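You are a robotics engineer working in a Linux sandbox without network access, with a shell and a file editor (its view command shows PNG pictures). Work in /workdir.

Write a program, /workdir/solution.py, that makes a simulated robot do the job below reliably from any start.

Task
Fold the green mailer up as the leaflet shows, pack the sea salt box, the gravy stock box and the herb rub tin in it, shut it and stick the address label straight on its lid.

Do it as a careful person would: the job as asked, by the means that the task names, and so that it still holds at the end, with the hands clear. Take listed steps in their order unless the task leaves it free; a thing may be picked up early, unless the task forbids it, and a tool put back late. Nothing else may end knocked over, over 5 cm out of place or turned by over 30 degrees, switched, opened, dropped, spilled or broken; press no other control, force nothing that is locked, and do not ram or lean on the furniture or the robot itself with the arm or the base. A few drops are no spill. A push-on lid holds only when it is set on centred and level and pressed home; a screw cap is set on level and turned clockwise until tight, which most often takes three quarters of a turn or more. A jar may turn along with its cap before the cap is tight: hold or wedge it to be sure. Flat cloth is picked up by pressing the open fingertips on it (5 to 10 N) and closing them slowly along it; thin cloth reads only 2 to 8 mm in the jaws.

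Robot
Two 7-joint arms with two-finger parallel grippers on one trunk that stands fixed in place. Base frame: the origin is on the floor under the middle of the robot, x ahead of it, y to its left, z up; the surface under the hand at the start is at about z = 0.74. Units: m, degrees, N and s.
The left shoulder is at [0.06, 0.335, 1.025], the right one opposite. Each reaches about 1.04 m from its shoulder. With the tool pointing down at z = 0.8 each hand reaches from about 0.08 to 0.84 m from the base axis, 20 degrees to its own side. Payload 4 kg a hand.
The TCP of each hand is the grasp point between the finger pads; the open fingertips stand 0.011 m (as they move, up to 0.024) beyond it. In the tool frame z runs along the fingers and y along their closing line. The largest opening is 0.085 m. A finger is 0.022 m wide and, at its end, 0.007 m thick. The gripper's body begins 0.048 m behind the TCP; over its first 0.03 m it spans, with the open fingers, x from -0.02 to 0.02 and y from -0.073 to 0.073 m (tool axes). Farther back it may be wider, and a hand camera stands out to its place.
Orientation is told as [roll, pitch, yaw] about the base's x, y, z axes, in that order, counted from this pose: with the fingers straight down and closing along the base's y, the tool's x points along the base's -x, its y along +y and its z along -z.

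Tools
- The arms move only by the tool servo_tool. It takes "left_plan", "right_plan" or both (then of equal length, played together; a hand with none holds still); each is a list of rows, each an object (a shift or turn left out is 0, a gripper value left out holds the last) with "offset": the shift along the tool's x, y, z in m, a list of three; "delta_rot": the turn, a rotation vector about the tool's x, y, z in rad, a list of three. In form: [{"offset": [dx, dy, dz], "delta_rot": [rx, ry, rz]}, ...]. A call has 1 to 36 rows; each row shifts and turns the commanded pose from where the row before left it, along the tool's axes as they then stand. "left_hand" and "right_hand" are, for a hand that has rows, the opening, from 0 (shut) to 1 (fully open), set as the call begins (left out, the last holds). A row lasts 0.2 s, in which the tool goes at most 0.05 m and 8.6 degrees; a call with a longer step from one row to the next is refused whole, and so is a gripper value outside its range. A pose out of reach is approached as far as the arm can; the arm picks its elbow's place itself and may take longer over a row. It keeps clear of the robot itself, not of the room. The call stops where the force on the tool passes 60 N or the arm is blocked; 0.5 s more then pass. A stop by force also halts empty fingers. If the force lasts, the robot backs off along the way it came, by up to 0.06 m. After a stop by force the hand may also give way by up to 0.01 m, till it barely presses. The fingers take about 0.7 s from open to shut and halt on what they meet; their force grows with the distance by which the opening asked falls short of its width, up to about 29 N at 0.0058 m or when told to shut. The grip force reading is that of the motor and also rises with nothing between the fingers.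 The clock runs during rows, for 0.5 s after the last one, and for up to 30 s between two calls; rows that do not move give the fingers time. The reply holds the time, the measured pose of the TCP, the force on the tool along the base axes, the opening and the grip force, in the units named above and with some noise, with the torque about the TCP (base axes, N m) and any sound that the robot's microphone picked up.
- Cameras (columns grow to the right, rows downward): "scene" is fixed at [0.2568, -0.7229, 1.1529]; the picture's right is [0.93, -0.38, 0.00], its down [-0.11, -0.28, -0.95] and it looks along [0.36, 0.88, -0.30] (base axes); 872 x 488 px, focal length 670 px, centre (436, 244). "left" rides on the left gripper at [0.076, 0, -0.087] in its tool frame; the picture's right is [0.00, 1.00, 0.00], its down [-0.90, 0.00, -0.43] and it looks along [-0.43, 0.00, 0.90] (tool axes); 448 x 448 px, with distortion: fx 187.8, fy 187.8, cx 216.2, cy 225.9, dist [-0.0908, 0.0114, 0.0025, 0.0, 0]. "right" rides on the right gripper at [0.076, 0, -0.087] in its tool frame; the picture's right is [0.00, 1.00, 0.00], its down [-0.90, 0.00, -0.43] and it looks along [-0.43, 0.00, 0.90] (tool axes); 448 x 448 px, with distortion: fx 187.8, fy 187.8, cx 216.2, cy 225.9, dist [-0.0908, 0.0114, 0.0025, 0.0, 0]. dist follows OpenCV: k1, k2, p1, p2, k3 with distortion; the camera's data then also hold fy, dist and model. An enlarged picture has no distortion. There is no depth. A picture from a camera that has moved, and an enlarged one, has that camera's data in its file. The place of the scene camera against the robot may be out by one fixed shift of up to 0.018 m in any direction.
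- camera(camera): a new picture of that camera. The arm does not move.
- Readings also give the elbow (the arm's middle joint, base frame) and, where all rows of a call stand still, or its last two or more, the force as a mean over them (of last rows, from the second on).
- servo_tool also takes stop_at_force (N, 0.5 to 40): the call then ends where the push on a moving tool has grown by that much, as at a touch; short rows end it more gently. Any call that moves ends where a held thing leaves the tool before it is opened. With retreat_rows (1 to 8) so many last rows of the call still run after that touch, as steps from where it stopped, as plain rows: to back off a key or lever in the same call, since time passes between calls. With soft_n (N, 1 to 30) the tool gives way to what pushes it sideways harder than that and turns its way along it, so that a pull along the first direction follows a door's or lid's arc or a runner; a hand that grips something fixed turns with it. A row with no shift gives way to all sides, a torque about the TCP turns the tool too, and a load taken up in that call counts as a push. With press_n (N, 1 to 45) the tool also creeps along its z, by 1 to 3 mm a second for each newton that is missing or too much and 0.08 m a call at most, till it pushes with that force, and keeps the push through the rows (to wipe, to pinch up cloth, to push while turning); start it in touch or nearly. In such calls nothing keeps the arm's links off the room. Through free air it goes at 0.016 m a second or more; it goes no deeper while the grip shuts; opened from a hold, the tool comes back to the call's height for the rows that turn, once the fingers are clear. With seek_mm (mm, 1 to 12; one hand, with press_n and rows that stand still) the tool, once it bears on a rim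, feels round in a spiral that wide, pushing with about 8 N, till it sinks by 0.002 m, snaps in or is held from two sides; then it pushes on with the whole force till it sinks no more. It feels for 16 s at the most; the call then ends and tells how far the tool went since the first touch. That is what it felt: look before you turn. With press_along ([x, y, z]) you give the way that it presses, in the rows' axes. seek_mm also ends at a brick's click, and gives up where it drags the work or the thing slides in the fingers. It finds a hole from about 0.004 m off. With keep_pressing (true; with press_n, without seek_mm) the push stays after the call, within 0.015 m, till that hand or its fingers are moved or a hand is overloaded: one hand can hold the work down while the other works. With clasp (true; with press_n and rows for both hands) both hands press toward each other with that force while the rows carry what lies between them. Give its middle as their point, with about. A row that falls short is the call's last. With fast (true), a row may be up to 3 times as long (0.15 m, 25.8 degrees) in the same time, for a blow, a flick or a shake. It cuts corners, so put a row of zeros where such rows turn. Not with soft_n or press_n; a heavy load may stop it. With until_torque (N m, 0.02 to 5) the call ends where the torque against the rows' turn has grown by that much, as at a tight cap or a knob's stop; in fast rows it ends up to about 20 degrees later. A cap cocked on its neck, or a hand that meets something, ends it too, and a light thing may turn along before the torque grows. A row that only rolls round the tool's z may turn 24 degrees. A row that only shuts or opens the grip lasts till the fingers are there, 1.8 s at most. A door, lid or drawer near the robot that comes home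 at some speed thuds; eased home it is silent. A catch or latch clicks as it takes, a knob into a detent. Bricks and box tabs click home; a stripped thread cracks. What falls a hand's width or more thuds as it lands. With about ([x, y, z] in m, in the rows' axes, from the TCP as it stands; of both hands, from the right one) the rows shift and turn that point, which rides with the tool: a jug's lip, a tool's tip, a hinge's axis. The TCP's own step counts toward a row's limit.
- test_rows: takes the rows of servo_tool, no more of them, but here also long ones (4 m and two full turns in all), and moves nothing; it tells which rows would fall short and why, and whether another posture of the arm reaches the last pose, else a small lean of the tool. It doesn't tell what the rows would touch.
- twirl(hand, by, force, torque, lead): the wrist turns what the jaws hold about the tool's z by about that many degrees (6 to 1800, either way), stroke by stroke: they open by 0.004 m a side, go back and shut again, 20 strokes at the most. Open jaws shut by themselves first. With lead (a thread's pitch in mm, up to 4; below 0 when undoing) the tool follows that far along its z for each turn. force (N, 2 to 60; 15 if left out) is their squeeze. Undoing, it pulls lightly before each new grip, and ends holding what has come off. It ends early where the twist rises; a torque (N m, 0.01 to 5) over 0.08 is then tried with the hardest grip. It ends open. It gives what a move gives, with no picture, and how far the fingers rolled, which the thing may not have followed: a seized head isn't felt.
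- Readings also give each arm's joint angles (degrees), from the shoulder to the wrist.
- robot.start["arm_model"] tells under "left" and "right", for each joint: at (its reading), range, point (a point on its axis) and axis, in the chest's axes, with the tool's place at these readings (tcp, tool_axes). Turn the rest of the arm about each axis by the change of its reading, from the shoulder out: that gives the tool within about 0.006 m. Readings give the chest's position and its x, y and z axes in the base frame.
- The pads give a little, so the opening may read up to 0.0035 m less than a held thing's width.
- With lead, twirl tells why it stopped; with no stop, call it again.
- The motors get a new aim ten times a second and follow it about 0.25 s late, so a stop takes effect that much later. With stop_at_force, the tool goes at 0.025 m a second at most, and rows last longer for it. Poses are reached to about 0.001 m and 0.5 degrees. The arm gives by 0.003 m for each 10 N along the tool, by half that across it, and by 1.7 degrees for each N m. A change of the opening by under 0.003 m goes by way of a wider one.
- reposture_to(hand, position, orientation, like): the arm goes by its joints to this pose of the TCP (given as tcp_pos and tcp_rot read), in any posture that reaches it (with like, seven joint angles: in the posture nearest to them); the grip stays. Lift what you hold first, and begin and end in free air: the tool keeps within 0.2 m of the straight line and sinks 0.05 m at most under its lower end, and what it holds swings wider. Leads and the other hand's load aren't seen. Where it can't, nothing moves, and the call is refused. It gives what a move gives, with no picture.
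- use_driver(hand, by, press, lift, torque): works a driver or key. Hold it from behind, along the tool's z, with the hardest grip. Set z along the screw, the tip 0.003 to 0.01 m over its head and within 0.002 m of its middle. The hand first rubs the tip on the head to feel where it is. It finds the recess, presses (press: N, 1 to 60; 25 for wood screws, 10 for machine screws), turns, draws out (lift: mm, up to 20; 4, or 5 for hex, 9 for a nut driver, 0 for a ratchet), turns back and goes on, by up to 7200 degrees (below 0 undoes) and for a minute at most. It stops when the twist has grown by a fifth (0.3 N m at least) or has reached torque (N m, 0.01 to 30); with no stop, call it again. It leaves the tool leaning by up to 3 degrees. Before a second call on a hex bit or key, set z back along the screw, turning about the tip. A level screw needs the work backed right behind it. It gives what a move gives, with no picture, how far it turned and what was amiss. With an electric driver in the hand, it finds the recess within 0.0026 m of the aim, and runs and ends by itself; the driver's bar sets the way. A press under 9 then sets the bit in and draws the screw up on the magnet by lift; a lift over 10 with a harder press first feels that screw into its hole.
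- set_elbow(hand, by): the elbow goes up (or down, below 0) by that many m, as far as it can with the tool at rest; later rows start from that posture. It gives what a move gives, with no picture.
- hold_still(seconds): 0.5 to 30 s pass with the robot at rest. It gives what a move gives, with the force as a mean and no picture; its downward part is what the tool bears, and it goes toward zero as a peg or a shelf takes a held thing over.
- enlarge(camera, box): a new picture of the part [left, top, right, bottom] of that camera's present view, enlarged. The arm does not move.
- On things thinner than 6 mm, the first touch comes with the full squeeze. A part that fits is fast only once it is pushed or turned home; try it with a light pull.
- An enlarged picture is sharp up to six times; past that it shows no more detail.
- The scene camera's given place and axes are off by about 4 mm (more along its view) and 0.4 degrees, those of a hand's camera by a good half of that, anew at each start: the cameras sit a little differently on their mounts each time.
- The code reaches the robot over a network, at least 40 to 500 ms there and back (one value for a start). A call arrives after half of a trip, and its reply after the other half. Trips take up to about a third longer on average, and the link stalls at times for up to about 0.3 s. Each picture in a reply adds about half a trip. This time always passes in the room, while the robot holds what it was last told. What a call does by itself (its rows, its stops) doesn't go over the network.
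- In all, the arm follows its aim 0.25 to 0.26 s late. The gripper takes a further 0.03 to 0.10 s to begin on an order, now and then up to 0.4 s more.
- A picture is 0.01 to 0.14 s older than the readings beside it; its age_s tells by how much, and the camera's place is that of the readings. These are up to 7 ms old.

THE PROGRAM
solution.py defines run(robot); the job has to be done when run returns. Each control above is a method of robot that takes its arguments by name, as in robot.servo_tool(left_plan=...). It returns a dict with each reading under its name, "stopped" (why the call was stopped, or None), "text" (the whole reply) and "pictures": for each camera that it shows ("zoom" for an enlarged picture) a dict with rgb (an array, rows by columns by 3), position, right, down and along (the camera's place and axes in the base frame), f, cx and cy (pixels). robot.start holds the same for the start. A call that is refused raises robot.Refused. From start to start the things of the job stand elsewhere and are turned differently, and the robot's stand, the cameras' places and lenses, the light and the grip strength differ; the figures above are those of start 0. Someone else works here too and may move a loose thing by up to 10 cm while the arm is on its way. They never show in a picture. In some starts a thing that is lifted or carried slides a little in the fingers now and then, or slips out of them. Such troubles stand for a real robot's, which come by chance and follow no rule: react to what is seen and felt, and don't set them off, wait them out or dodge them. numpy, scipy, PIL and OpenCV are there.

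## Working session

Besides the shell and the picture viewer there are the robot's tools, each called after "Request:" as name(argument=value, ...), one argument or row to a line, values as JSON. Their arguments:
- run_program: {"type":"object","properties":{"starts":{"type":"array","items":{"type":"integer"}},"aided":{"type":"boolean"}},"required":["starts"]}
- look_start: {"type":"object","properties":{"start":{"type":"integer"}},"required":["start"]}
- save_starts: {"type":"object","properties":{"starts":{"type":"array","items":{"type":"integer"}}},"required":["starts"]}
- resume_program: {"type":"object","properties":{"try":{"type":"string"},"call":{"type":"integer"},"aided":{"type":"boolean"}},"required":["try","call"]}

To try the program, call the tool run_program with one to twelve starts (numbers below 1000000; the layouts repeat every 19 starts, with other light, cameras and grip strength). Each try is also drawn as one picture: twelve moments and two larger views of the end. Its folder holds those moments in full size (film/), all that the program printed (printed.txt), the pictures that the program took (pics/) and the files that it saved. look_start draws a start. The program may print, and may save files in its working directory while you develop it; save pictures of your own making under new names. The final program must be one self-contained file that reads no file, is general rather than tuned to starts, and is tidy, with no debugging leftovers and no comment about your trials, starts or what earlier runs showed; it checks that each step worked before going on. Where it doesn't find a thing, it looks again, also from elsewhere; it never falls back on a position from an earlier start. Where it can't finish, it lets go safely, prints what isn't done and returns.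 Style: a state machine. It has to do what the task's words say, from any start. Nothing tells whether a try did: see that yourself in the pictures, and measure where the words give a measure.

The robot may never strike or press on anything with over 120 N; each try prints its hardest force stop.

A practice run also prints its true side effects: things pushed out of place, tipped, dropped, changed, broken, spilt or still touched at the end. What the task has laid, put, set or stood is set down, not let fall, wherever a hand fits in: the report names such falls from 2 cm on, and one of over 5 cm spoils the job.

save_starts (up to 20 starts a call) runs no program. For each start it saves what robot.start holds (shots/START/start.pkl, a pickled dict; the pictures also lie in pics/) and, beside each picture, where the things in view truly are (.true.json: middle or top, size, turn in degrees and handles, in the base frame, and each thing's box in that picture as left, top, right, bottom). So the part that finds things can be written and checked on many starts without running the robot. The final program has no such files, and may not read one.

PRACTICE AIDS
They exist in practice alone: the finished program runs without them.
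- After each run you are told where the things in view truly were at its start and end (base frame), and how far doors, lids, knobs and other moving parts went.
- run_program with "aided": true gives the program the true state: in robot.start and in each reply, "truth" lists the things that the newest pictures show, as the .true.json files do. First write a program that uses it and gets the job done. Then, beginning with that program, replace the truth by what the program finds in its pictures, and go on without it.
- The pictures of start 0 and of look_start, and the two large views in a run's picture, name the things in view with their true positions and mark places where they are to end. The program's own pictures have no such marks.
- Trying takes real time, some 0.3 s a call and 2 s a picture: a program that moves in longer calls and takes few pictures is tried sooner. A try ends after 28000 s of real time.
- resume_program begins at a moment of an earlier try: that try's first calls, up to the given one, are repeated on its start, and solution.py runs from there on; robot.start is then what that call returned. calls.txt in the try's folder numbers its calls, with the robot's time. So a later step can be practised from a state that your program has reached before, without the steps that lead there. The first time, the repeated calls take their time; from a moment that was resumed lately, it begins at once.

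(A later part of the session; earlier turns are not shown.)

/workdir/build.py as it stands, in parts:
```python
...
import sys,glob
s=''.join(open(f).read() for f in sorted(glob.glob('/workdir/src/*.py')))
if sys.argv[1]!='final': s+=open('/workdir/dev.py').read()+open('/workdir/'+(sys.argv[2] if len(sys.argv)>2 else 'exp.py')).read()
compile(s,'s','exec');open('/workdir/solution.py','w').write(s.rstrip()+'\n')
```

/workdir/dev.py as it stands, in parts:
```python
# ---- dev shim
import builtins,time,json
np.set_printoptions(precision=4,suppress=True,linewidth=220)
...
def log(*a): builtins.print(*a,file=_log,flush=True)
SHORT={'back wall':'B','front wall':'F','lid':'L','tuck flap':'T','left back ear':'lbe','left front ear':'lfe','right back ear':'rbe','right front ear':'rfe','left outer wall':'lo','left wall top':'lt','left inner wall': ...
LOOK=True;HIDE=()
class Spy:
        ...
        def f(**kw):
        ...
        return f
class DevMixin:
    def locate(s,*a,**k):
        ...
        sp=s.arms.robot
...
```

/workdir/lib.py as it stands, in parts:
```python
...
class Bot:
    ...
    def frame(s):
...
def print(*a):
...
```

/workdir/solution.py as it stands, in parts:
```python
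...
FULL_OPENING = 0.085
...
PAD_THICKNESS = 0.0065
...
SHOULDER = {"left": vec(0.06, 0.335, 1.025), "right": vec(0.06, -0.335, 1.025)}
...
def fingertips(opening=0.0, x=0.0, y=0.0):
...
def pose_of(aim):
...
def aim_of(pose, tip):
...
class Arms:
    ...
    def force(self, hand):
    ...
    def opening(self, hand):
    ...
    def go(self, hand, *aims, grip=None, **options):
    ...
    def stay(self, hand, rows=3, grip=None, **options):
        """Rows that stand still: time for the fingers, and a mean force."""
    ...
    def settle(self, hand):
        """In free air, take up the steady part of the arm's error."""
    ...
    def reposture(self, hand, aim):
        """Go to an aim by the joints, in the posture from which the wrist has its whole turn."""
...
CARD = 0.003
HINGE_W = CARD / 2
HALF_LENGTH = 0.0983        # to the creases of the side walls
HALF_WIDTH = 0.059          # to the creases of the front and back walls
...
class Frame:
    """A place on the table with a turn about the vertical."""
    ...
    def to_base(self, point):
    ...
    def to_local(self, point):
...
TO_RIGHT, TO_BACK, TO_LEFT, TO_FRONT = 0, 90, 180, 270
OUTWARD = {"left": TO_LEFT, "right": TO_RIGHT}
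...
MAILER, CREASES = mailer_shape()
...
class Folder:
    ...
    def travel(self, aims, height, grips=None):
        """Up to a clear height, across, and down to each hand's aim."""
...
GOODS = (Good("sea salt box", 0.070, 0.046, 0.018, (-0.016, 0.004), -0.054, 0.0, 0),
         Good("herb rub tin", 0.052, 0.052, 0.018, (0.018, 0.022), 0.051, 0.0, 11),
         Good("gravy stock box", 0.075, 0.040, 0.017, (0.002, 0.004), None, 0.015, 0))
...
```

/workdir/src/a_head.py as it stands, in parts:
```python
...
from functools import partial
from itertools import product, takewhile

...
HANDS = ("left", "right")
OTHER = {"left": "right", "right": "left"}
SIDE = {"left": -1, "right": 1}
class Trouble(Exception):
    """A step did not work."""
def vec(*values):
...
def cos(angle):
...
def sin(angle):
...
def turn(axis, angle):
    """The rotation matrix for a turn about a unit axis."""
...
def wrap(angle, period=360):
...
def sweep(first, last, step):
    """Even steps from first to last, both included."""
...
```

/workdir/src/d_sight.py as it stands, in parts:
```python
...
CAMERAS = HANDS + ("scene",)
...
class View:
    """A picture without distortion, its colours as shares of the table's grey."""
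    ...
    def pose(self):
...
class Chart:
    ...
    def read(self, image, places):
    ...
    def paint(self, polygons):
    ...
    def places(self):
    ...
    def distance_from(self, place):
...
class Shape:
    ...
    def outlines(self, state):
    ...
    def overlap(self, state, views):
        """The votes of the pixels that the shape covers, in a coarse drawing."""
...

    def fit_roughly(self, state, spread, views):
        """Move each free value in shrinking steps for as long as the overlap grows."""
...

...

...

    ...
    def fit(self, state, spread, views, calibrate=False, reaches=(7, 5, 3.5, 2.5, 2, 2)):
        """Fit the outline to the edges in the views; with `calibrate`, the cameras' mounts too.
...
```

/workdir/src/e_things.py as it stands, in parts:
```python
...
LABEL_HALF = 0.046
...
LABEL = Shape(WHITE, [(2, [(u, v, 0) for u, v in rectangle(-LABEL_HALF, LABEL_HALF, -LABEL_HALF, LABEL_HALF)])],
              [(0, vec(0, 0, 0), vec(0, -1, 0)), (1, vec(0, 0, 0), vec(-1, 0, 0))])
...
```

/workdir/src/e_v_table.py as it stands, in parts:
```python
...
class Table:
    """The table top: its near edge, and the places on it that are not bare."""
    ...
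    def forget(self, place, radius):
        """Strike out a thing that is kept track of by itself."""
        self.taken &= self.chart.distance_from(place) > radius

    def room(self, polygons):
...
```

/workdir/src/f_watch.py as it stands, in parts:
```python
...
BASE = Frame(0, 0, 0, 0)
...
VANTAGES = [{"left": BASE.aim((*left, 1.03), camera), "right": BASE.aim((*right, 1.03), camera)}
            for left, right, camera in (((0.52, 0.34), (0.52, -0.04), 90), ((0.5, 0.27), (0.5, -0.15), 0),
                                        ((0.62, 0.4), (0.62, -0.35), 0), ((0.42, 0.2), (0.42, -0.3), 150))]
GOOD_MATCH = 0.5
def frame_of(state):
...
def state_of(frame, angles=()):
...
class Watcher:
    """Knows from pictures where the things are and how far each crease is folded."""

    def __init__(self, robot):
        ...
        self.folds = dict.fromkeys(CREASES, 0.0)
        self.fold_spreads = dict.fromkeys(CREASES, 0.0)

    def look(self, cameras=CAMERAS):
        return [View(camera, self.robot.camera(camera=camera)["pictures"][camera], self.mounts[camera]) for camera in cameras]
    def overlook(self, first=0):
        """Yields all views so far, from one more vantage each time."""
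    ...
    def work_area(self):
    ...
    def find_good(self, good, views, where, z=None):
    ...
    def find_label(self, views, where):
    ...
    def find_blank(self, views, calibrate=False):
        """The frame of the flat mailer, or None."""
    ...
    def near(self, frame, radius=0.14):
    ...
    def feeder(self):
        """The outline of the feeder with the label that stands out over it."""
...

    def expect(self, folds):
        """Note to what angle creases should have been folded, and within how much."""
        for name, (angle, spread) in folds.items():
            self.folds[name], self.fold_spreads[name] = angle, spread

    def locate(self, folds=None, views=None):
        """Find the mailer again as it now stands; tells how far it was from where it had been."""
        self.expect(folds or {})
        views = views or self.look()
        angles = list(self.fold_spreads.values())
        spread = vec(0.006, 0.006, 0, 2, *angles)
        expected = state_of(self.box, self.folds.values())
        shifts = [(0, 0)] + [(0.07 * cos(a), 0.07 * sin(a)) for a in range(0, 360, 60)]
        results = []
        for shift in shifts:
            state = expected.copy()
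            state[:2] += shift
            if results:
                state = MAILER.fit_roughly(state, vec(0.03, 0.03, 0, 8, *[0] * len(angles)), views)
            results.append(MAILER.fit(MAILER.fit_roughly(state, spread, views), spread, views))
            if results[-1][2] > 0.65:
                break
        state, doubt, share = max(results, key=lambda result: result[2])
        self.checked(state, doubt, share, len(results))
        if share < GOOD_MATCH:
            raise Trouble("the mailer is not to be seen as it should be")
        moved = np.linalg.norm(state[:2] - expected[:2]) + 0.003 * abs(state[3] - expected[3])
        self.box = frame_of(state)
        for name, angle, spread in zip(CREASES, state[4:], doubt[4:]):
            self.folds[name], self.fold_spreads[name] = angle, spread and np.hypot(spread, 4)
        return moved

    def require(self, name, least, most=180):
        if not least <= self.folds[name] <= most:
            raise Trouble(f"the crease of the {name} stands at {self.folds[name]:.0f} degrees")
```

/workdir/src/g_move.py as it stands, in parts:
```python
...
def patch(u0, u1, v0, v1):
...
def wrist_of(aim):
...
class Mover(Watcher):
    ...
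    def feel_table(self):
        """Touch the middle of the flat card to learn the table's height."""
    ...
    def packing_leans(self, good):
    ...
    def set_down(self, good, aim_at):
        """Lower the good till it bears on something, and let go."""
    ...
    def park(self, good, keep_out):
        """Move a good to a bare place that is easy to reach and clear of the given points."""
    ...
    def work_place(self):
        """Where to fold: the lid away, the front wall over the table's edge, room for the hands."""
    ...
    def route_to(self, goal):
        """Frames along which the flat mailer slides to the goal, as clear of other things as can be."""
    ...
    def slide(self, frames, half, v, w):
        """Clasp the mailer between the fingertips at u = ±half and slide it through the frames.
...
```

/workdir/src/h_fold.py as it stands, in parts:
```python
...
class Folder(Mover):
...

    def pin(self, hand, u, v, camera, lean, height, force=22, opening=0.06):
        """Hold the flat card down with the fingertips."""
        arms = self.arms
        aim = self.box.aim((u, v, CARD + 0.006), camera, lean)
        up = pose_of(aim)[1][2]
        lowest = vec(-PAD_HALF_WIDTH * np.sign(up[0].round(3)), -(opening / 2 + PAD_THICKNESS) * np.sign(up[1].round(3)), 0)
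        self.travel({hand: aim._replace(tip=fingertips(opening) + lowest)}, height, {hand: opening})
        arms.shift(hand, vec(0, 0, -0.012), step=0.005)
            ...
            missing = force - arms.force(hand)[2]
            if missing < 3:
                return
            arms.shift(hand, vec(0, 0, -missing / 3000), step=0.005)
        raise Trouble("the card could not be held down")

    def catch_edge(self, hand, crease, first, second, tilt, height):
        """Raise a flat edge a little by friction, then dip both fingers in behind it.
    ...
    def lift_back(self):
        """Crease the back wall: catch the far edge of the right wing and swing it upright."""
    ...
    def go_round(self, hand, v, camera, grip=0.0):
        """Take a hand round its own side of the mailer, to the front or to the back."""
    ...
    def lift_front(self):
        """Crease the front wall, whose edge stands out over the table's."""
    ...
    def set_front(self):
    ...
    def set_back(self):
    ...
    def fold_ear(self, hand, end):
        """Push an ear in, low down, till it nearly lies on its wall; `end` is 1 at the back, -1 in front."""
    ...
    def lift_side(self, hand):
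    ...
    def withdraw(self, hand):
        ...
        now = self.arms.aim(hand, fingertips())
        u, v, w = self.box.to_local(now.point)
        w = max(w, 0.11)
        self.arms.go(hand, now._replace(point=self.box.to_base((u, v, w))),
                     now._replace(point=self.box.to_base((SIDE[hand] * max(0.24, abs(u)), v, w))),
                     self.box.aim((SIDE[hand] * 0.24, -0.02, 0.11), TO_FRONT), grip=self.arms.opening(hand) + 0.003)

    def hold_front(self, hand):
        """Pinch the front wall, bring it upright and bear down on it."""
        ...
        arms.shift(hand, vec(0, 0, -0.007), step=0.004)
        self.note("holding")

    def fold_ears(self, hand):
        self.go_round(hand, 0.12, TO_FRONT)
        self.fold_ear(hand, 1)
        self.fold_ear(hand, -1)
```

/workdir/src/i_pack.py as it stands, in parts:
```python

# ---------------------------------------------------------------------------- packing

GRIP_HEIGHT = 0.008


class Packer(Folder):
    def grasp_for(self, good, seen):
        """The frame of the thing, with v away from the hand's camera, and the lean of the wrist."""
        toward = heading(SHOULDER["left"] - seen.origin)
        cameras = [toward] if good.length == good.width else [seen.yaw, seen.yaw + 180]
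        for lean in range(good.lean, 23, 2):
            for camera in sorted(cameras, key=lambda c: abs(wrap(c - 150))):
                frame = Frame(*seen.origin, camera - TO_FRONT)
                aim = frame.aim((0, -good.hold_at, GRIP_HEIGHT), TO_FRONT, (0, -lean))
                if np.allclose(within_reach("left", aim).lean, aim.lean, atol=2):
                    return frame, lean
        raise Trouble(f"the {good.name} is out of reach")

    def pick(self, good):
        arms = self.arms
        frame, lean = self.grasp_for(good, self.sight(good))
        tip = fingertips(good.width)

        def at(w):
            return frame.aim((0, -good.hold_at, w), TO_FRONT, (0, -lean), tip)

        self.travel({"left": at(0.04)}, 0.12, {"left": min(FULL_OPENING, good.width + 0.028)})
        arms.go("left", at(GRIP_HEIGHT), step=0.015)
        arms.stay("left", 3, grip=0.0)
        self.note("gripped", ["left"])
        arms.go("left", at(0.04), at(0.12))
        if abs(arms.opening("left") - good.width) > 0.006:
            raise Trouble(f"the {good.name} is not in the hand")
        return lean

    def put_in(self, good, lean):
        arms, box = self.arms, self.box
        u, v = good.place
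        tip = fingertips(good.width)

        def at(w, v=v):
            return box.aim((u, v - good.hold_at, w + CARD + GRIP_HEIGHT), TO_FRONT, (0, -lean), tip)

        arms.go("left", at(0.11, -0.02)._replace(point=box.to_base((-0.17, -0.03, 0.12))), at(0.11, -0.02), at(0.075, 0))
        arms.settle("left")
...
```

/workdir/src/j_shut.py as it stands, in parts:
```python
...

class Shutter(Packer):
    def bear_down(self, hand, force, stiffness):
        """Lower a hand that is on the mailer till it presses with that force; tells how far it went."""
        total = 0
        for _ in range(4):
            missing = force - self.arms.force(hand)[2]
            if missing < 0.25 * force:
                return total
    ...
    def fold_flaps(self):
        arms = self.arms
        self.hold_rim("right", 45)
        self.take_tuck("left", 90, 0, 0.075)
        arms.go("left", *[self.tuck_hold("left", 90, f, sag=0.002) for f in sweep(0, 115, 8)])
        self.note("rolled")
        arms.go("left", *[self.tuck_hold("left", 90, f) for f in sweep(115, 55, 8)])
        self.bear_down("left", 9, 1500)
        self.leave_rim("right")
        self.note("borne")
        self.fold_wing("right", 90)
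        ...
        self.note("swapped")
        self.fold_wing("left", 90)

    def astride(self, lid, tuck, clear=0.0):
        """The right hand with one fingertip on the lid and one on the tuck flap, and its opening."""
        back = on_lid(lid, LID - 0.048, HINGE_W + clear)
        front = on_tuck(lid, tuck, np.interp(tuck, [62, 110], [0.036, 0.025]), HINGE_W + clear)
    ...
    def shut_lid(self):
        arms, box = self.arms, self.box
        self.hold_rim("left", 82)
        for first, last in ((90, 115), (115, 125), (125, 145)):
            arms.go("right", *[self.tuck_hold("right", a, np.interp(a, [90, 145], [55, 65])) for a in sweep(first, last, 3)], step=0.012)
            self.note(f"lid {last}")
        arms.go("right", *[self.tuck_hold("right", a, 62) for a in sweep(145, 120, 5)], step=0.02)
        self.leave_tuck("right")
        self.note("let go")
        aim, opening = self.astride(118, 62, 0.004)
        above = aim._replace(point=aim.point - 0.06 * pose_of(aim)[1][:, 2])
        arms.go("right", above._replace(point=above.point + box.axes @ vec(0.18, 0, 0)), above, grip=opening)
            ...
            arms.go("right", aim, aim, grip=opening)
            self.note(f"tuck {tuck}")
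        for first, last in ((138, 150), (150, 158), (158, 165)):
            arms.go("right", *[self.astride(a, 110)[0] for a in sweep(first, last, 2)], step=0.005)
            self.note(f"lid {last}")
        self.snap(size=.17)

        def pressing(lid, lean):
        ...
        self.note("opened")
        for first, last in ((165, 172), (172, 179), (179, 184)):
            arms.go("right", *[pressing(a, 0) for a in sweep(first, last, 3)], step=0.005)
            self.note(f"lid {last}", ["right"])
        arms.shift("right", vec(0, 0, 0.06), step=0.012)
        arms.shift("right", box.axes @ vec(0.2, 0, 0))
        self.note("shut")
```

View /workdir/m0.png

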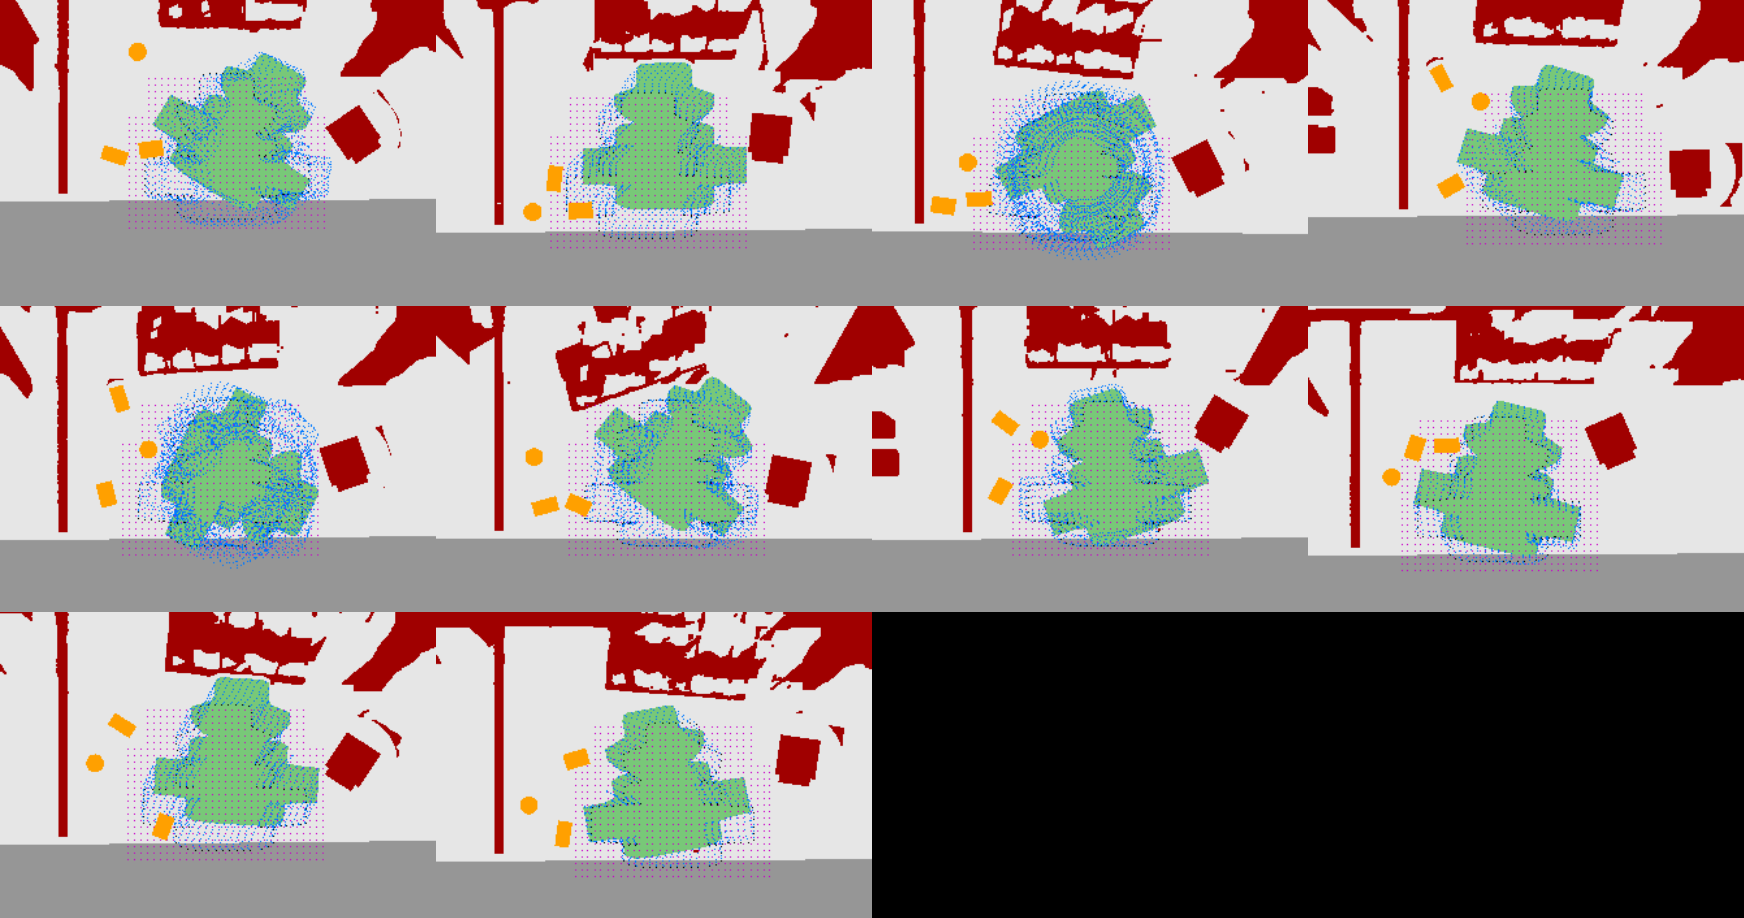

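```bash
cd /workdir; rm -f .gitignore; python3 - <<'E'
def edit(f,*pairs):
    s=open('/workdir/src/'+f).read()
    for a,b in pairs:
        assert a in s,(f,a)
        s=s.replace(a,b)
    open('/workdir/src/'+f,'w').write(s)
edit('e_v_table.py',('''        """Strike out a thing that is kept track of by itself."""
        self.taken &= self.chart.distance_from(place) > radius
''','''        """Strike out a thing that is kept track of by itself, and any specks."""
        taken = self.taken & (self.chart.distance_from(place) > radius)
        _, blobs, stats, _ = cv2.connectedComponentsWithStats(taken.astype(np.uint8))
        self.taken = taken & (stats[blobs, cv2.CC_STAT_AREA] > 60)
'''))
edit('d_sight.py',('''    def fit_roughly(self''','''    def scan(self, state, index, values, views):
        """The state with one value changed to the one that overlaps best; in doubt it stays."""
        trials = np.tile(state, (len(values) + 1, 1))
        trials[1:, index] = values
        return max(trials, key=lambda trial: self.overlap(trial, views) - 1.5 * abs(trial[index] - state[index]))

    def fit_roughly(self'''))
s=open('/workdir/src/f_watch.py').read()
i=s.index('    def expect(');j=s.index('    def require(')
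s=s[:i]+'''    def expect(self, folds):
        """Note to what angle creases are about to be folded, and within how much."""
        for name, (angle, spread) in folds.items():
            self.unfolded.setdefault(name, self.folds[name])
            self.folds[name], self.fold_spreads[name] = angle, spread

    def locate(self, views=None):
        """Find the mailer again as it now stands; tells how far it was from where it had been."""
        views = views or self.look()
        hinge_spreads = list(self.fold_spreads.values())
        spread = vec(0.006, 0.006, 0, 2, *hinge_spreads)
        expected = state_of(self.box, self.folds.values())
        results = []
        for shift in [(0, 0), (0, 0)] + [(0.07 * cos(a), 0.07 * sin(a)) for a in range(0, 360, 60)]:
            state = expected.copy()
            state[:2] += shift
            if results:
                state = MAILER.fit_roughly(state, vec(0.03, 0.03, 0, 8, *[0] * len(CREASES)), views)
            for name, before in self.unfolded.items():
                low, high = sorted((before, self.folds[name]))
                state = MAILER.scan(state, 4 + CREASES.index(name), sweep(low - 10, high + 10, 8), views)
            results.append(MAILER.fit(MAILER.fit_roughly(state, spread, views), spread, views))
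            if results[-1][2] > 0.65:
                break
        state, doubt, share = max(results, key=lambda result: result[2])
        state, doubt, share = self.checked(state, doubt, share, len(results))
        if share < GOOD_MATCH:
            raise Trouble("the mailer is not to be seen as it should be")
        self.box, self.unfolded = frame_of(state), {}
        for name, angle, spread in zip(CREASES, state[4:], doubt[4:]):
            self.folds[name], self.fold_spreads[name] = angle, spread and min(np.hypot(spread, 4), 12)
        return np.linalg.norm(state[:2] - expected[:2]) + 0.003 * abs(wrap(state[3] - expected[3]))

'''+s[j:]
s=s.replace("        self.fold_spreads = dict.fromkeys(CREASES, 0.0)\n","        self.fold_spreads = dict.fromkeys(CREASES, 0.0)\n        self.unfolded = {}      # the angles that creases had before the present step\n")
open('/workdir/src/f_watch.py','w').write(s)

edit('h_fold.py',('''    def pin(self, hand, u, v, camera, lean, height, force=22, opening=0.06):
        """Hold the flat card down with the fingertips."""
        arms = self.arms
        aim = self.box.aim((u, v, CARD + 0.006), camera, lean)
''','''    def pin(self, u, v, lean, force=22, opening=0.04):
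        """Hold the flat card down with the left hand's fingertips."""
        arms, hand = self.arms, "left"
        aim = self.box.aim((u, v, CARD + 0.006), TO_LEFT, (-lean, 0))
        distance = np.linalg.norm(arms.tip(hand) - aim.point)
        if distance < 0.022 and arms.force(hand)[2] > force / 2:
            return
'''),('''lowest)}, height, {hand: opening})''','''lowest)}, 0.02 if distance < 0.05 else 0.1, {hand: opening})'''),
('''            if missing < 3:
                return
            arms.shift(hand, vec(0, 0, -missing / 3000), step=0.005)
        raise Trouble("the card could not be held down")
''','''            if missing < 3:
                break
            arms.shift(hand, vec(0, 0, -missing / 3000), step=0.005)
        if self.locate() > 0.01 or missing > force / 3:
            raise Trouble("the card is not held down where it should be")
'''),('''        arms, box = self.arms, self.box

        def at(v, w):
            return box.aim((SIDE[hand] * 0.052, v, w), OUTWARD[hand])

        arms.go(hand, box.aim((SIDE[hand] * 0.22, -0.07, 0.11), OUTWARD[hand]), at(-0.071, 0.1), grip=0.05)
        arms.settle(hand)
''','''        arms = self.arms

        def at(v, w):
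            return self.box.aim((SIDE[hand] * 0.052, v, w), OUTWARD[hand])

        if np.linalg.norm(arms.tip(hand) - at(-HALF_WIDTH, 0.045).point) < 0.015 and arms.opening(hand) < 0.008:
            return
        for other in HANDS:
            self.withdraw(other)
        arms.go(hand, self.box.aim((SIDE[hand] * 0.22, -0.07, 0.11), OUTWARD[hand]), at(-0.071, 0.1), grip=0.05)
        if self.locate() > 0.012:
            raise Trouble("the mailer has moved")
        arms.settle(hand)
'''),('''        self.note("holding")
''','''        self.note("holding")
        if not 0.001 < arms.opening(hand) < 0.008:
            raise Trouble("the front wall is not in the hand")
        self.expect({"front": (90, 3)})
        self.locate()
'''),('''        u, v, w = self.box.to_local(now.point)
        w = max(w, 0.11)
''','''        u, v, w = self.box.to_local(now.point)
        if np.linalg.norm((u - SIDE[hand] * 0.24, v + 0.02, w - 0.11)) < 0.02:
            return
        if self.arms.opening(hand) < 0.01 and abs(u) < HALF_LENGTH:
            self.arms.stay(hand, 2, grip=0.03)
        w = max(w, 0.11)
'''),('''    def fold_ears(self, hand):
        self.go_round(hand, 0.12, TO_FRONT)
        self.fold_ear(hand, 1)
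        self.fold_ear(hand, -1)''','''    def crease_back(self):
        self.pin(-0.05, -0.028, 20)
        self.expect({"back": (45, 8), "lid": (3, 4), "right wing": (3, 4), "tuck": (0, 2)})
        self.lift_back()
        self.locate()
        self.require("back", 25)

    def crease_front(self):
        self.pin(-0.05, 0.005, 20)
        self.expect({"front": (35, 8)})
        self.lift_front()
        self.locate()
        self.require("front", 18)

    def stand_wall(self, wall):
        self.pin(-0.218, 0, 25, 26, 0.075)
        self.expect({wall: (90, 6), f"left {wall} ear": (-20, 15), f"right {wall} ear": (-20, 15)})
        self.set_front() if wall == "front" else self.set_back()
        self.locate()
        self.require(wall, 72, 108)

    def fold_ears(self, hand):
        if hand == "right":
            self.pin(-0.218, 0, 25, 26, 0.075)
        else:
            self.hold_front("right")
        ears = {f"{hand} back ear": 1, f"{hand} front ear": -1}
        self.go_round(hand, 0.12, TO_FRONT)
        for ear, end in ears.items():
            if self.folds[ear] < 65:
                self.expect({ear: (85, 6), ear.split()[1]: (80, 8)})
                self.fold_ear(hand, end)
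        self.locate()
        for ear in ears:
            self.require(ear, 65)

    def raise_side(self, hand):
        self.hold_front(OTHER[hand])
        if self.folds["back"] < 82:
            self.expect({"back": (90, 5)})
            self.straighten_back(hand)
            self.locate()
        self.expect({f"{hand} wall": (50, 10), f"{hand} top": (45, 10), f"{hand} inner": (15, 10)})
        self.lift_side(hand)
        self.locate()
        self.require(f"{hand} wall", 25)

    def lock_side(self, hand):
        self.hold_front(OTHER[hand])
        self.expect({f"{hand} wall": (90, 2), f"{hand} top": (76, 3), f"{hand} inner": (103, 3),
                     f"{hand} front ear": (90, 1), f"{hand} back ear": (90, 1)})
        self.roll_side(hand)
        self.withdraw(hand)
        self.locate()
        self.require(f"{hand} wall", 82, 98)
        if self.arms.sounds.count("click") < 2:
            raise Trouble(f"the tabs of the {hand} side did not click home")
'''))

s=open('/workdir/src/i_pack.py').read()
open('/workdir/src/i_pack.py','w').write('''

# ---------------------------------------------------------------------------- packing

class Packer(Folder):
    """Sets the goods side by side on the mailer's floor."""

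    def beside_box(self, lean=0, tip=None):
        return self.box.aim((-0.28, -0.03, 0.12), TO_FRONT, (0, -lean), tip)

    def put_in(self, good, lean):
        arms, tip = self.arms, fingertips(good.width)
        u, v = good.place

        def at(w, v=v, u=u):
            return self.box.aim((u, v - good.hold_at, w + CARD), TO_FRONT, (0, -lean), tip)

        arms.go("left", self.beside_box(lean, tip), at(0.115, -0.02, -0.17))
        self.locate()
        arms.go("left", at(0.115, -0.02), at(0.083, 0))
        arms.settle("left")
        arms.go("left", at(0.042), step=0.02)
        self.set_down(good, at)
        if good.push_to is not None:
            side = np.sign(good.push_to)

            def behind(u, w, clear=0.0):
                return self.box.aim((u - side * (good.width / 2 + PAD_THICKNESS + clear), v, w), TO_FRONT, (side * -4, -lean))

            arms.go("left", *[behind(u, 0.04, 0.008)] * 3, grip=0.0, step=0.015)
            arms.go("left", behind(u, 0.016, 0.006), behind(good.push_to, 0.016), step=0.008)
            self.note("pushed", ["left"])
            arms.go("left", behind(good.push_to, 0.03, 0.008))
        arms.go("left", at(0.068, 0), at(0.115, -0.02))

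    def is_inside(self, good):
        """Look into the mailer from above for a good."""
        self.arms.go("left", *[self.box.aim((0, -0.02, 0.12), TO_FRONT)] * 2, grip=FULL_OPENING)
        views = self.look()
        self.locate(views)
        floor = self.table.chart.paint([MAILER.outlines(state_of(self.box, self.folds.values()))[0]])
        place = self.find_good(good, views[:1], floor, self.z + CARD)
        self.seen(good, place)
        self.arms.go("left", self.beside_box())
        return place is not None

    def pack(self, good):
        for hand in HANDS:
            if abs(self.box.to_local(self.arms.tip(hand))[0]) < 0.2:
                self.withdraw(hand)
        if self.failures and self.is_inside(good):
            return
        self.arms.go("left", self.beside_box())
        grasp = self.pick(good, self.packing_leans(good))
        if not grasp:
            self.park(good, self.box.to_base(FINGER_ROOM))
            grasp = self.pick(good, self.packing_leans(good))
        if not grasp:
            raise Trouble(f"the {good.name} cannot be taken so that it goes in")
        self.put_in(good, grasp.lean)
        if not self.is_inside(good):
            raise Trouble(f"the {good.name} is not in the mailer")
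''')

edit('j_shut.py',('''class Shutter(Packer):
''','''class Shutter(Packer):
    """Folds the lid's wings and tuck flap and shuts the lid."""

    def lid_angle(self):
        return self.folds["back"] + self.folds["lid"]

'''),('''        self.hold_rim("right", 45)
        self.take_tuck("left", 90, 0, 0.075)
        arms.go("left", *[self.tuck_hold("left", 90, f, sag=0.002) for f in sweep(0, 115, 8)])
''','''        self.hold_rim("right", 45)
        if self.locate() > 0.01:
            raise Trouble("the mailer has moved")
        self.take_tuck("left", self.lid_angle(), self.folds["tuck"], 0.075)
        creasing = [self.tuck_hold("left", 90, f, sag=0.002) for f in sweep(self.folds["tuck"], 115, 8)]
        self.expect({"tuck": (55, 5), "lid": (90 - self.folds["back"], 4), "left wing": (87, 6), "right wing": (87, 6)})
        arms.go("left", *creasing)
'''),('''        self.fold_wing("left", 90)
''','''        self.fold_wing("left", 90)
        self.locate()
        for hand in HANDS:
            self.require(hand + " wing", 72)
'''),('''        self.hold_rim("left", 82)
        for first, last in ((90, 115), (115, 125), (125, 145)):
            arms.go("right", *[self.tuck_hold("right", a, np.interp(a, [90, 145], [55, 65])) for a in sweep(first, last, 3)], step=0.012)
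            self.note(f"lid {last}")
''','''        self.hold_rim("left", 82)
        start = 90
        if arms.opening("right") > 0.01:
            start = min(self.lid_angle(), 145)
            self.take_tuck("right", start, self.folds["tuck"], 0.05)
        self.expect({"lid": (90, 3), "back": (90, 2), "tuck": (88, 2), "left wing": (90, 1), "right wing": (90, 1)})
        arms.go("right", *[self.tuck_hold("right", a, np.interp(a, [90, 145], [55, 65])) for a in sweep(start, 145, 3)], step=0.012)
        self.note("lid 145")
'''),('''            self.note(f"tuck {tuck}")
        for first, last in ((138, 150), (150, 158), (158, 165)):
            arms.go("right", *[self.astride(a, 110)[0] for a in sweep(first, last, 2)], step=0.005)
            self.note(f"lid {last}")
        self.snap(size=.17)
''','''        self.note("tucked")
        arms.go("right", *[self.astride(a, 110)[0] for a in sweep(138, 165, 2)], step=0.005)
        self.note("lid 165")
'''),('''        for first, last in ((165, 172), (172, 179), (179, 184)):
            arms.go("right", *[pressing(a, 0) for a in sweep(first, last, 3)], step=0.005)
            self.note(f"lid {last}", ["right"])
''','''        arms.go("right", *[pressing(a, 0) for a in sweep(165, 184, 2.5)], *[pressing(184, 0)] * 2, step=0.005)
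        self.note("lid 184", ["right"])
'''),('''        self.note("shut")
''','''        self.leave_rim("left")
        self.locate()
        self.require("lid", 85)
'''))
E
cat > src/k_label.py <<'E'


# ---------------------------------------------------------------------------- the label

LABEL_THIRD = 2 * LABEL_HALF / 3
LABEL_PLACE = vec(0.03, 0.003, 0.074)
LAYING_TILT = 22
APPROACH = (0.05, -0.04, 0.03), (0, -0.025, 0)
LIFT = (-0.005, 0, 0.04), (0, -0.02, 0.1)


def label_hold(label, slant, offset=(0, 0, 0), tilt=0):
    """The aim of a level hand that pinches the label's front right corner, which peels off most easily.

    The hand comes from the front at a slant of 0 and from the right at 90; `tilt` raises its side.
    """
    bend, pinch = vec(1, -1, 0) * LABEL_THIRD / 2, vec(0.026 + 0.004 * cos(slant), -0.037, 0)
    raised = turn(label.axes[:, 1], -tilt)
    axes = raised @ pose_of(label.aim((0, 0, 0), slant, 90 * vec(sin(slant), -cos(slant))))[1]
    tip = label.to_base(bend + offset) + raised @ label.axes @ (pinch - bend)
    return aim_of((tip - axes @ fingertips(), axes), fingertips())


def label_place(box):
    return Frame(*box.to_base(LABEL_PLACE), box.yaw)


class Labeller(Shutter):
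    """Peels the label off its feeder and sticks it on the lid."""

    def label_plan(self):
        """A slant at which the right hand reaches both the label and the lid, and where the mailer has to be for it."""
        room, plans = self.table.room(self.feeder()), []
        for slant, dx, dy in product(range(40, 86, 5), np.arange(0, 0.2, 0.02), np.arange(0, 0.15, 0.03)):
            box = Frame(*self.box.origin + (dx, dy, 0), WORK_YAW if dx or dy else self.box.yaw)
            aims = [label_hold(self.label, slant, offset) for offset in ((0, 0, 0), *APPROACH, *LIFT)]
            aims += [label_hold(label_place(box), slant, (0, 0, w), LAYING_TILT) for w in (0, 0.09)]
            wrists = np.array([wrist_of(aim) for aim in aims])
            reach = np.linalg.norm(wrists - SHOULDER["right"], axis=1)
            crowding = 0.02 - self.table.chart.read(room, box.to_base(patch(-0.15, 0.15, -0.06, 0.06))).min()
            lack = max(0, reach.max() - 0.7, 0.275 - reach.min(), 0.22 - wrists[:, 0].min(), crowding)
            plans.append((50 * lack + np.hypot(dx, dy) + 0.05 * bool(dx or dy) + 0.001 * abs(slant - 80), slant, box))
        return min(plans, key=lambda plan: plan[0])[1:]

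    def sight_label(self, views):
        """Find the label on its feeder; tells how far it was from where it had been."""
        label = self.find_label(views, self.near(self.label))
        if not label:
            label = next(filter(None, (self.find_label(views, self.work_area()) for views in self.overlook())), None)
        self.seen(LABEL, label)
        if not label:
            raise Trouble("the label is not to be seen on its feeder")
        moved = np.linalg.norm(label.origin - self.label.origin) + 0.001 * abs(wrap(label.yaw - self.label.yaw))
        self.label = label
        return moved

    def ready_box(self):
        """Slide the shut mailer to where the label can be laid on it."""
        for _ in range(4):
            views = next(self.overlook(1))
            self.locate(views)
            self.sight_label(views)
            self.slant, goal = self.label_plan()
            if np.linalg.norm(goal.origin - self.box.origin) < 0.001:
                return
            first, last = state_of(self.box), state_of(Frame(*goal.origin + (0.01, 0, 0), goal.yaw))
            self.slide([frame_of(first + (last - first) * share) for share in np.linspace(0, 1, 9)], HALF_LENGTH + HINGE_W, 0, 0.05)
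        raise Trouble("the mailer could not be brought within reach of the label")

    def peel_label(self):
        arms = self.arms

        def at(offset=(0, 0, 0)):
            return label_hold(self.label, self.slant, offset)

        watching = BASE.aim(self.label.origin + (-0.04, 0.2, 0.12), 90, (0, 30))
        self.travel({"left": watching, "right": self.label.aim((0, -0.06, 0.08), self.slant)}, 0.2, dict.fromkeys(HANDS, FULL_OPENING))
        self.sight_label(self.look())
        arms.go("right", at((0.06, -0.06, 0.06)), *map(at, APPROACH), grip=0.016)
        seen = self.label
        if self.sight_label(self.look(("left", "scene"))) > 0.006:
            raise Trouble("the label has moved")
        self.label = seen
        arms.settle("right")
        arms.go("right", at(), step=0.015)
        arms.stay("right", 4, grip=0.0)
        self.note("pinched")
        if arms.opening("right") > 0.003:
            raise Trouble("the fingers did not close on the label")
        if arms.go("right", at((0, 0, 0.012)), step=0.002, stop_at_force=9):
            raise Trouble("the label does not peel off")
        arms.go("right", *map(at, LIFT), step=0.012)
        self.note("peeled")
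        left_behind = self.find_label(self.look(("left", "scene")), self.near(self.label, 0.03))
        if left_behind and abs(left_behind.origin[2] - seen.origin[2]) < 0.005:
            raise Trouble("the label is still on its feeder")

    def lay_label(self):
        arms = self.arms

        def at(w):
            return label_hold(place, self.slant, (0, 0, w), LAYING_TILT)

        def pressing(u, v, w, lean=(-40, 10)):
            return place.aim((u, v, w), TO_BACK, lean)

        place = label_place(self.box)
        arms.go("left", place.aim((-0.12, 0, 0.11), TO_LEFT, (-15, 0)))
        arms.go("right", at(0.09))
        arms.settle("right")
        self.locate()
        place = label_place(self.box)
        arms.go("right", at(0.04), step=0.01)
        self.hanging(self.look(), place)
        arms.go("right", at(0.003), at(0.003), step=0.008)
        self.note("laid")
        arms.go("left", pressing(-0.06, 0, 0.08), pressing(0, 0.003, 0.015), grip=0.0)
        arms.settle("left")
        arms.go("left", *[pressing(0, 0.003, -0.003)] * 2, step=0.005)
        self.bear_down("left", 10, 2000)
        arms.stay("right", 4, grip=0.008)
        back = vec(*-pose_of(at(0))[1][:2, 2], 0.2)
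        arms.shift("right", 0.036 * back, step=0.004)
        self.note("let go")
        arms.shift("right", 0.05 * back + (0, 0, 0.07))
        arms.shift("left", vec(0, 0, 0.012), step=0.008)

    def press_label(self):
        """Press the label down all over and see that it lies straight on the lid."""
        arms, place = self.arms, label_place(self.box)
        spots = [(0, 0), (0, 1), (-1, 1), (-1, 0), (-1, -1), (0, -1), (1, -1), (1, 0), (1, 1)]
        arms.go("left", place.aim((0, 0, 0.02), TO_BACK), grip=0.0)
        arms.settle("left")
        for u, v in LABEL_THIRD * np.array(spots):
            arms.go("left", *[place.aim((u, v, w), TO_BACK) for w in (0.012, -0.003, -0.003)], step=0.01)
            self.note("pressed", ["left"])
            arms.go("left", place.aim((u, v, 0.012), TO_BACK), step=0.01)
        views = next(self.overlook(1))
        self.locate(views)
        place = label_place(self.box)
        state, _, share = LABEL.fit(state_of(place, (0, 0)), vec(0.006, 0.006, 0.002, 4, 0, 0), views)
        self.final(state, share, place)
        if share < GOOD_MATCH or abs(state[3] - place.yaw) > 8:
            print("The label is not seen lying straight on the lid.")
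E
cat > src/l_job.py <<'E'


# ---------------------------------------------------------------------------- the job

MOST_FAILURES = 3


class Job(Labeller):
    """The state machine: a state is a step, which ends in its successor or in another try."""

    def __init__(self, robot):
        super().__init__(robot)
        self.failures = 0
        self.states = {
            "find the things": self.survey,
            "slide the blank to the table's edge": self.place_blank,
            "crease the back wall": self.crease_back,
            "crease the front wall": self.crease_front,
            "stand the front wall up": partial(self.stand_wall, "front"),
            "stand the back wall up": partial(self.stand_wall, "back"),
            "fold the right ears in": partial(self.fold_ears, "right"),
            "fold the left ears in": partial(self.fold_ears, "left"),
            "raise the left side": partial(self.raise_side, "left"),
            "lock the left side": partial(self.lock_side, "left"),
            "raise the right side": partial(self.raise_side, "right"),
            "lock the right side": partial(self.lock_side, "right"),
            **{f"pack the {good.name}": partial(self.pack, good) for good in GOODS},
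            "fold the lid's flaps": self.fold_flaps,
            "shut the lid": self.shut_lid,
            "bring the mailer within reach of the label": self.ready_box,
            "peel the label": self.peel_label,
            "lay the label on the lid": self.lay_label,
            "press the label down": self.press_label,
        }

    def find_all(self, views, first_time):
        """Find every thing, the mailer still flat; tells whether all were there."""
        self.box = self.find_blank(views, calibrate=first_time)
        if not self.box:
            return False
        if first_time:
            blank = MAILER.outlines(state_of(self.box, self.folds.values()))
            self.table = Table([view for view in views if view.camera in HANDS], self.z, blank)
        self.places = {good.name: self.find_good(good, views, self.work_area()) for good in GOODS}
        self.label = self.find_label(views, self.work_area())
        if not (self.label and all(self.places.values())):
            return False
        self.table.forget(self.label.to_base((0, 0.03, 0)), 0.14)
        for place in self.places.values():
            self.table.forget(place.origin, 0.062)
        return True

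    def survey(self):
        at_start = [View(camera, self.robot.start["pictures"][camera], self.mounts[camera]) for camera in HANDS]
        for hand in HANDS:
            self.arms.reposture(hand, VANTAGES[0][hand])
        for views in islice(self.overlook(), 1, None):
            if self.find_all(at_start + views, True):
                self.feel_table()
                self.box = self.find_blank(at_start + views, calibrate=True) or self.box
                return
        raise Trouble("not all things are to be seen")

    def place_blank(self):
        for attempt in range(7):
            if (attempt or self.failures) and not any(self.find_all(views, False) for views in self.overlook(1)):
                raise Trouble("not all things are to be seen")
            goal = self.work_place()
            off = self.box.origin - goal.origin
            there = abs(off[0]) < 0.006 and abs(off[1]) < 0.012 and abs(wrap(self.box.yaw - goal.yaw)) < 2.5
            route = [self.box] if there else self.route_to(goal)
            swept = [frame.to_base(np.vstack([OUTLINE, CLASP_POINTS])) for frame in route]
            keep_out = np.vstack(swept + [route[-1].to_base(FINGER_ROOM)])
            self.planned(goal, route)
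            for good in GOODS:
                if np.linalg.norm((keep_out - self.places[good.name].origin)[:, :2], axis=1).min() < (0.038 if there else 0.045):
                    self.park(good, keep_out)
            if there:
                return
            self.slide(route, EAR_END, CLASP_V, 0.0003)
        raise Trouble("the blank does not go where it is wanted")

    def let_go(self):
        """Set down what is carried, and draw both hands back the way they point and out to the sides."""
        arms = self.arms
        if arms.load:
            arms.load = None
            arms.shift("left", vec(0, 0, self.z - arms.tip("left")[2]), step=0.005, stop_at_force=3)
        for hand in ("right", "left"):
            if self.box and arms.tip(hand)[2] < self.z + 0.27:
                arms.stay(hand, 3, grip=min(arms.opening(hand) + 0.015, FULL_OPENING))
                arms.shift(hand, -0.07 * arms.pose(hand)[1][:, 2], step=0.015)
                now = arms.aim(hand)
                u, v, w = self.box.to_local(now.point)
                if abs(wrap(self.box.yaw - WORK_YAW)) < 45:
                    u = SIDE[hand] * max(0.28, SIDE[hand] * u)
                arms.go(hand, now._replace(point=now.point + (0, 0, max(0, 0.11 - w))), now._replace(point=self.box.to_base((u, v, max(w, 0.13)))))
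                arms.go(hand, BASE.aim(self.box.to_base((u, -0.02, 0.15)), 150))

    def run(self):
        names = list(self.states)
        state = names[0]
        while state:
            try:
                self.entering(state)
                self.states[state]()
                state, self.failures = dict(zip(names, names[1:])).get(state), 0
            except (Trouble, self.robot.Refused) as trouble:
                print(f"Could not {state}: {trouble}.")
                self.failed(trouble)
                self.failures += 1
                try:
                    self.let_go()
                    if names.index(state) > 1:
                        self.locate()
                except (Trouble, self.robot.Refused) as trouble:
                    print(f"While letting go: {trouble}.")
                if self.failures == MOST_FAILURES:
                    print("Not done: " + "; ".join(names[names.index(state):]) + ".")
                    return
        print("The mailer is folded, packed, shut and labelled.")


def run(robot):
    Job(robot).run()
E
sed -i 's/import product, takewhile/import islice, product, takewhile/' src/a_head.py
python3 - <<'E'
s=open('/workdir/dev.py').read()
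i=s.index('class DevMixin')
s=s[:i].replace("LOOK=True;HIDE=()","LOOK=False;HIDE=();STOP=None;CHEAT=True")+'''TRUE={'back':'back wall','front':'front wall','tuck':'tuck flap','lid':'lid'}
for h in HANDS: TRUE.update({h+' wall':h+' outer wall',h+' top':h+' wall top',h+' inner':h+' inner wall',h+' wing':h+' lid wing',h+' front ear':h+' front ear',h+' back ear':h+' back ear'})
def mm(x): return str((np.asarray(x)*1e3).round().astype(int).tolist()).replace(' ','')
class Stop(Exception): pass
class Dev(Job):
    def look(s,cameras=CAMERAS):
        sp=s.robot;got=set();out=[]
        for c in cameras: out+=Job.look(s,(c,));got|=sp.fresh
        sp.fresh=got;return out
    def dump(s,tag):
        pickle.dump(dict(tag=tag,n=s.robot.n,**{k:v for k,v in s.__dict__.items() if k not in('robot','arms','states','table')}),_st);_st.flush()
    def locate(s,views=None):
        views=views or s.look();s.dump('locate');return Job.locate(s,views)
    def checked(s,state,doubt,share,tries):
        sp=s.robot;m=sp.T.get('green mailer');o=f"  loc #{sp.n} s{share:.2f} n{tries}"
        if not m: log(o,mm(state[:2]),f'{state[3]:.1f}',*[f"{SHORT[TRUE[c]]}{a:.0f}" for c,a in zip(CREASES,state[4:]) if abs(a)>1.5]);return state,doubt,share
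        e=state[:2]-m['centre'][:2];ey=wrap(state[3]-m['yaw']);bad=np.linalg.norm(e)>.004 or abs(ey)>2 or share<GOOD_MATCH
        o+=f" e{mm(e)},{ey:.1f}{'' if 'green mailer' in sp.fresh else '~'} moved{mm(s.box.to_local(m['centre'])[:2])}"
        for k,c in enumerate(CREASES):
            t=sp.T.get(TRUE[c]);f=TRUE[c] in sp.fresh
            if t and f and (abs(t['now']-state[4+k])>5 or c in s.unfolded): o+=f" {SHORT[TRUE[c]]}{state[4+k]:.0f}/{t['now']:.0f}"
            elif c in s.unfolded: o+=f" {SHORT[TRUE[c]]}{state[4+k]:.0f}/?"
            if CHEAT and t and f and abs(t['now']-state[4+k])>10: state[4+k]=t['now'];o+='!'
        if bad and CHEAT and 'green mailer' in sp.fresh: state[:2]=m['centre'][:2];state[3]=m['yaw'];share=1;o+=' FALLBACK'
        log(o);return state,doubt,share
    def seen(s,g,f):
        sp=s.robot;n='address label' if g is LABEL else g.name;t=sp.T.get(n)
        log(f"  saw {n[:5]} #{sp.n}",f and (mm(f.origin),round(f.yaw),'box',mm(s.box.to_local(f.origin)[:2])),t and f and ('e',mm(f.origin[:2]-t['centre'][:2]),round(wrap(f.yaw-t['yaw'],180),1)),t and not f and (t['centre'],n in sp.fresh))
    def hanging(s,views,place):
        sp=s.robot;t=sp.T.get('address label');s.dump('hanging')
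        if t: log('  hanging',sp.n,mm(place.to_local(t['centre'])),round(t['yaw']-place.yaw),t['tilt'])
    def final(s,state,share,place):
        t=s.robot.T.get('address label');log('  final label',mm(place.to_local(state[:3])),f'{state[3]-place.yaw:.1f} s{share:.2f}',t and (mm(place.to_local(t['centre'])),round(t['yaw']-place.yaw),t['tilt'],mm(vec(*t['foot_top_z'])-place.origin[2])))
    def planned(s,goal,route): log(f'  plan z{s.z:.4f} at',mm(s.box.origin[:2]),round(s.box.yaw,1),'goal',mm(goal.origin[:2]),len(route))
    def entering(s,state):
        s.robot.tag=state;log(f"== {state} #{s.robot.n} t{s.arms.reading['clock']:.0f} real{time.time()-T0:.0f}")
        pickle.dump({k:v for k,v in s.__dict__.items() if k not in('robot','arms','states')}|{'commanded':s.arms.commanded},open(f'state_{s.robot.n}.pkl','wb'))
        if state==STOP: raise Stop
    def failed(s,t):
        log('TROUBLE',t)
        if s.box: s.note('at',joints=True,look=True);s.snap()
    def note(s,tag,hands=HANDS,joints=False,look=False):
        sp=s.robot;look=look or LOOK
        if look: sp.camera(camera='scene')
        m=sp.T.get('green mailer');out=[f"   {tag} #{sp.n}"]
        for h in hands:
            out.append(f"{h[0]}{mm(s.box.to_local(s.arms.tip(h)))} F{(s.arms.force(h)@s.box.axes).round().astype(int).tolist()} o{s.arms.opening(h)*1e3:.0f}".replace(', ',','))
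            if joints: out.append(str(np.round(s.arms.reading[h+'_joint angles']).astype(int).tolist()).replace(' ',''))
        if m and look:
            out.append(f"box{mm(s.box.to_local(m['centre']))} y{m['yaw']-s.box.yaw:.0f} t{m['tilt']}")
            out.append(' '.join(f"{v}{'=' if k in sp.fresh else '~'}{sp.T[k]['now']:.0f}" for k,v in SHORT.items() if k in sp.T and v not in HIDE and abs(sp.T[k]['now'])>1.5))
        log(*out)
    def snap(s,P=(0,0,.06),size=.25):
        sp=s.robot
        if sp.sc is None: sp.sc=sp.camera(camera='scene')['pictures']['scene']
        c=sp.sc;d=s.box.to_base(P)-c['position'];z=d@c['along'];u=c['f']*(d@c['right'])/z+c['cx'];v=c['f']*(d@c['down'])/z+c['cy'];w=size*c['f']/z;h=w*488/872
        sp.enlarge(camera='scene',box=[int(max(0,u-w)),int(max(0,v-h)),int(min(872,u+w)),int(min(488,v+h))])
def run(robot):
    try: Dev(Spy(robot)).run()
    except Stop: log('stopped')
'''
s=s.replace("import builtins,time,json","import builtins,time,json,pickle,sys,types\nT0=time.time();_st=open('locates.pkl','wb')\n_m=sys.modules['devpick']=types.ModuleType('devpick')\nfor _c in (Frame,Table,Chart): _c.__module__='devpick';setattr(_m,_c.__name__,_c)")
open('/workdir/dev.py','w').write(s)
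E
echo 'MOST_FAILURES=2' > exp.py; ./build.py dev; python3 -m pyflakes solution.py 2>&1 | head; mkdir -p bak; tar czf bak/src_$(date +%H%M).tgz src dev.py
```

```text
python3.13: No module named pyflakes
```

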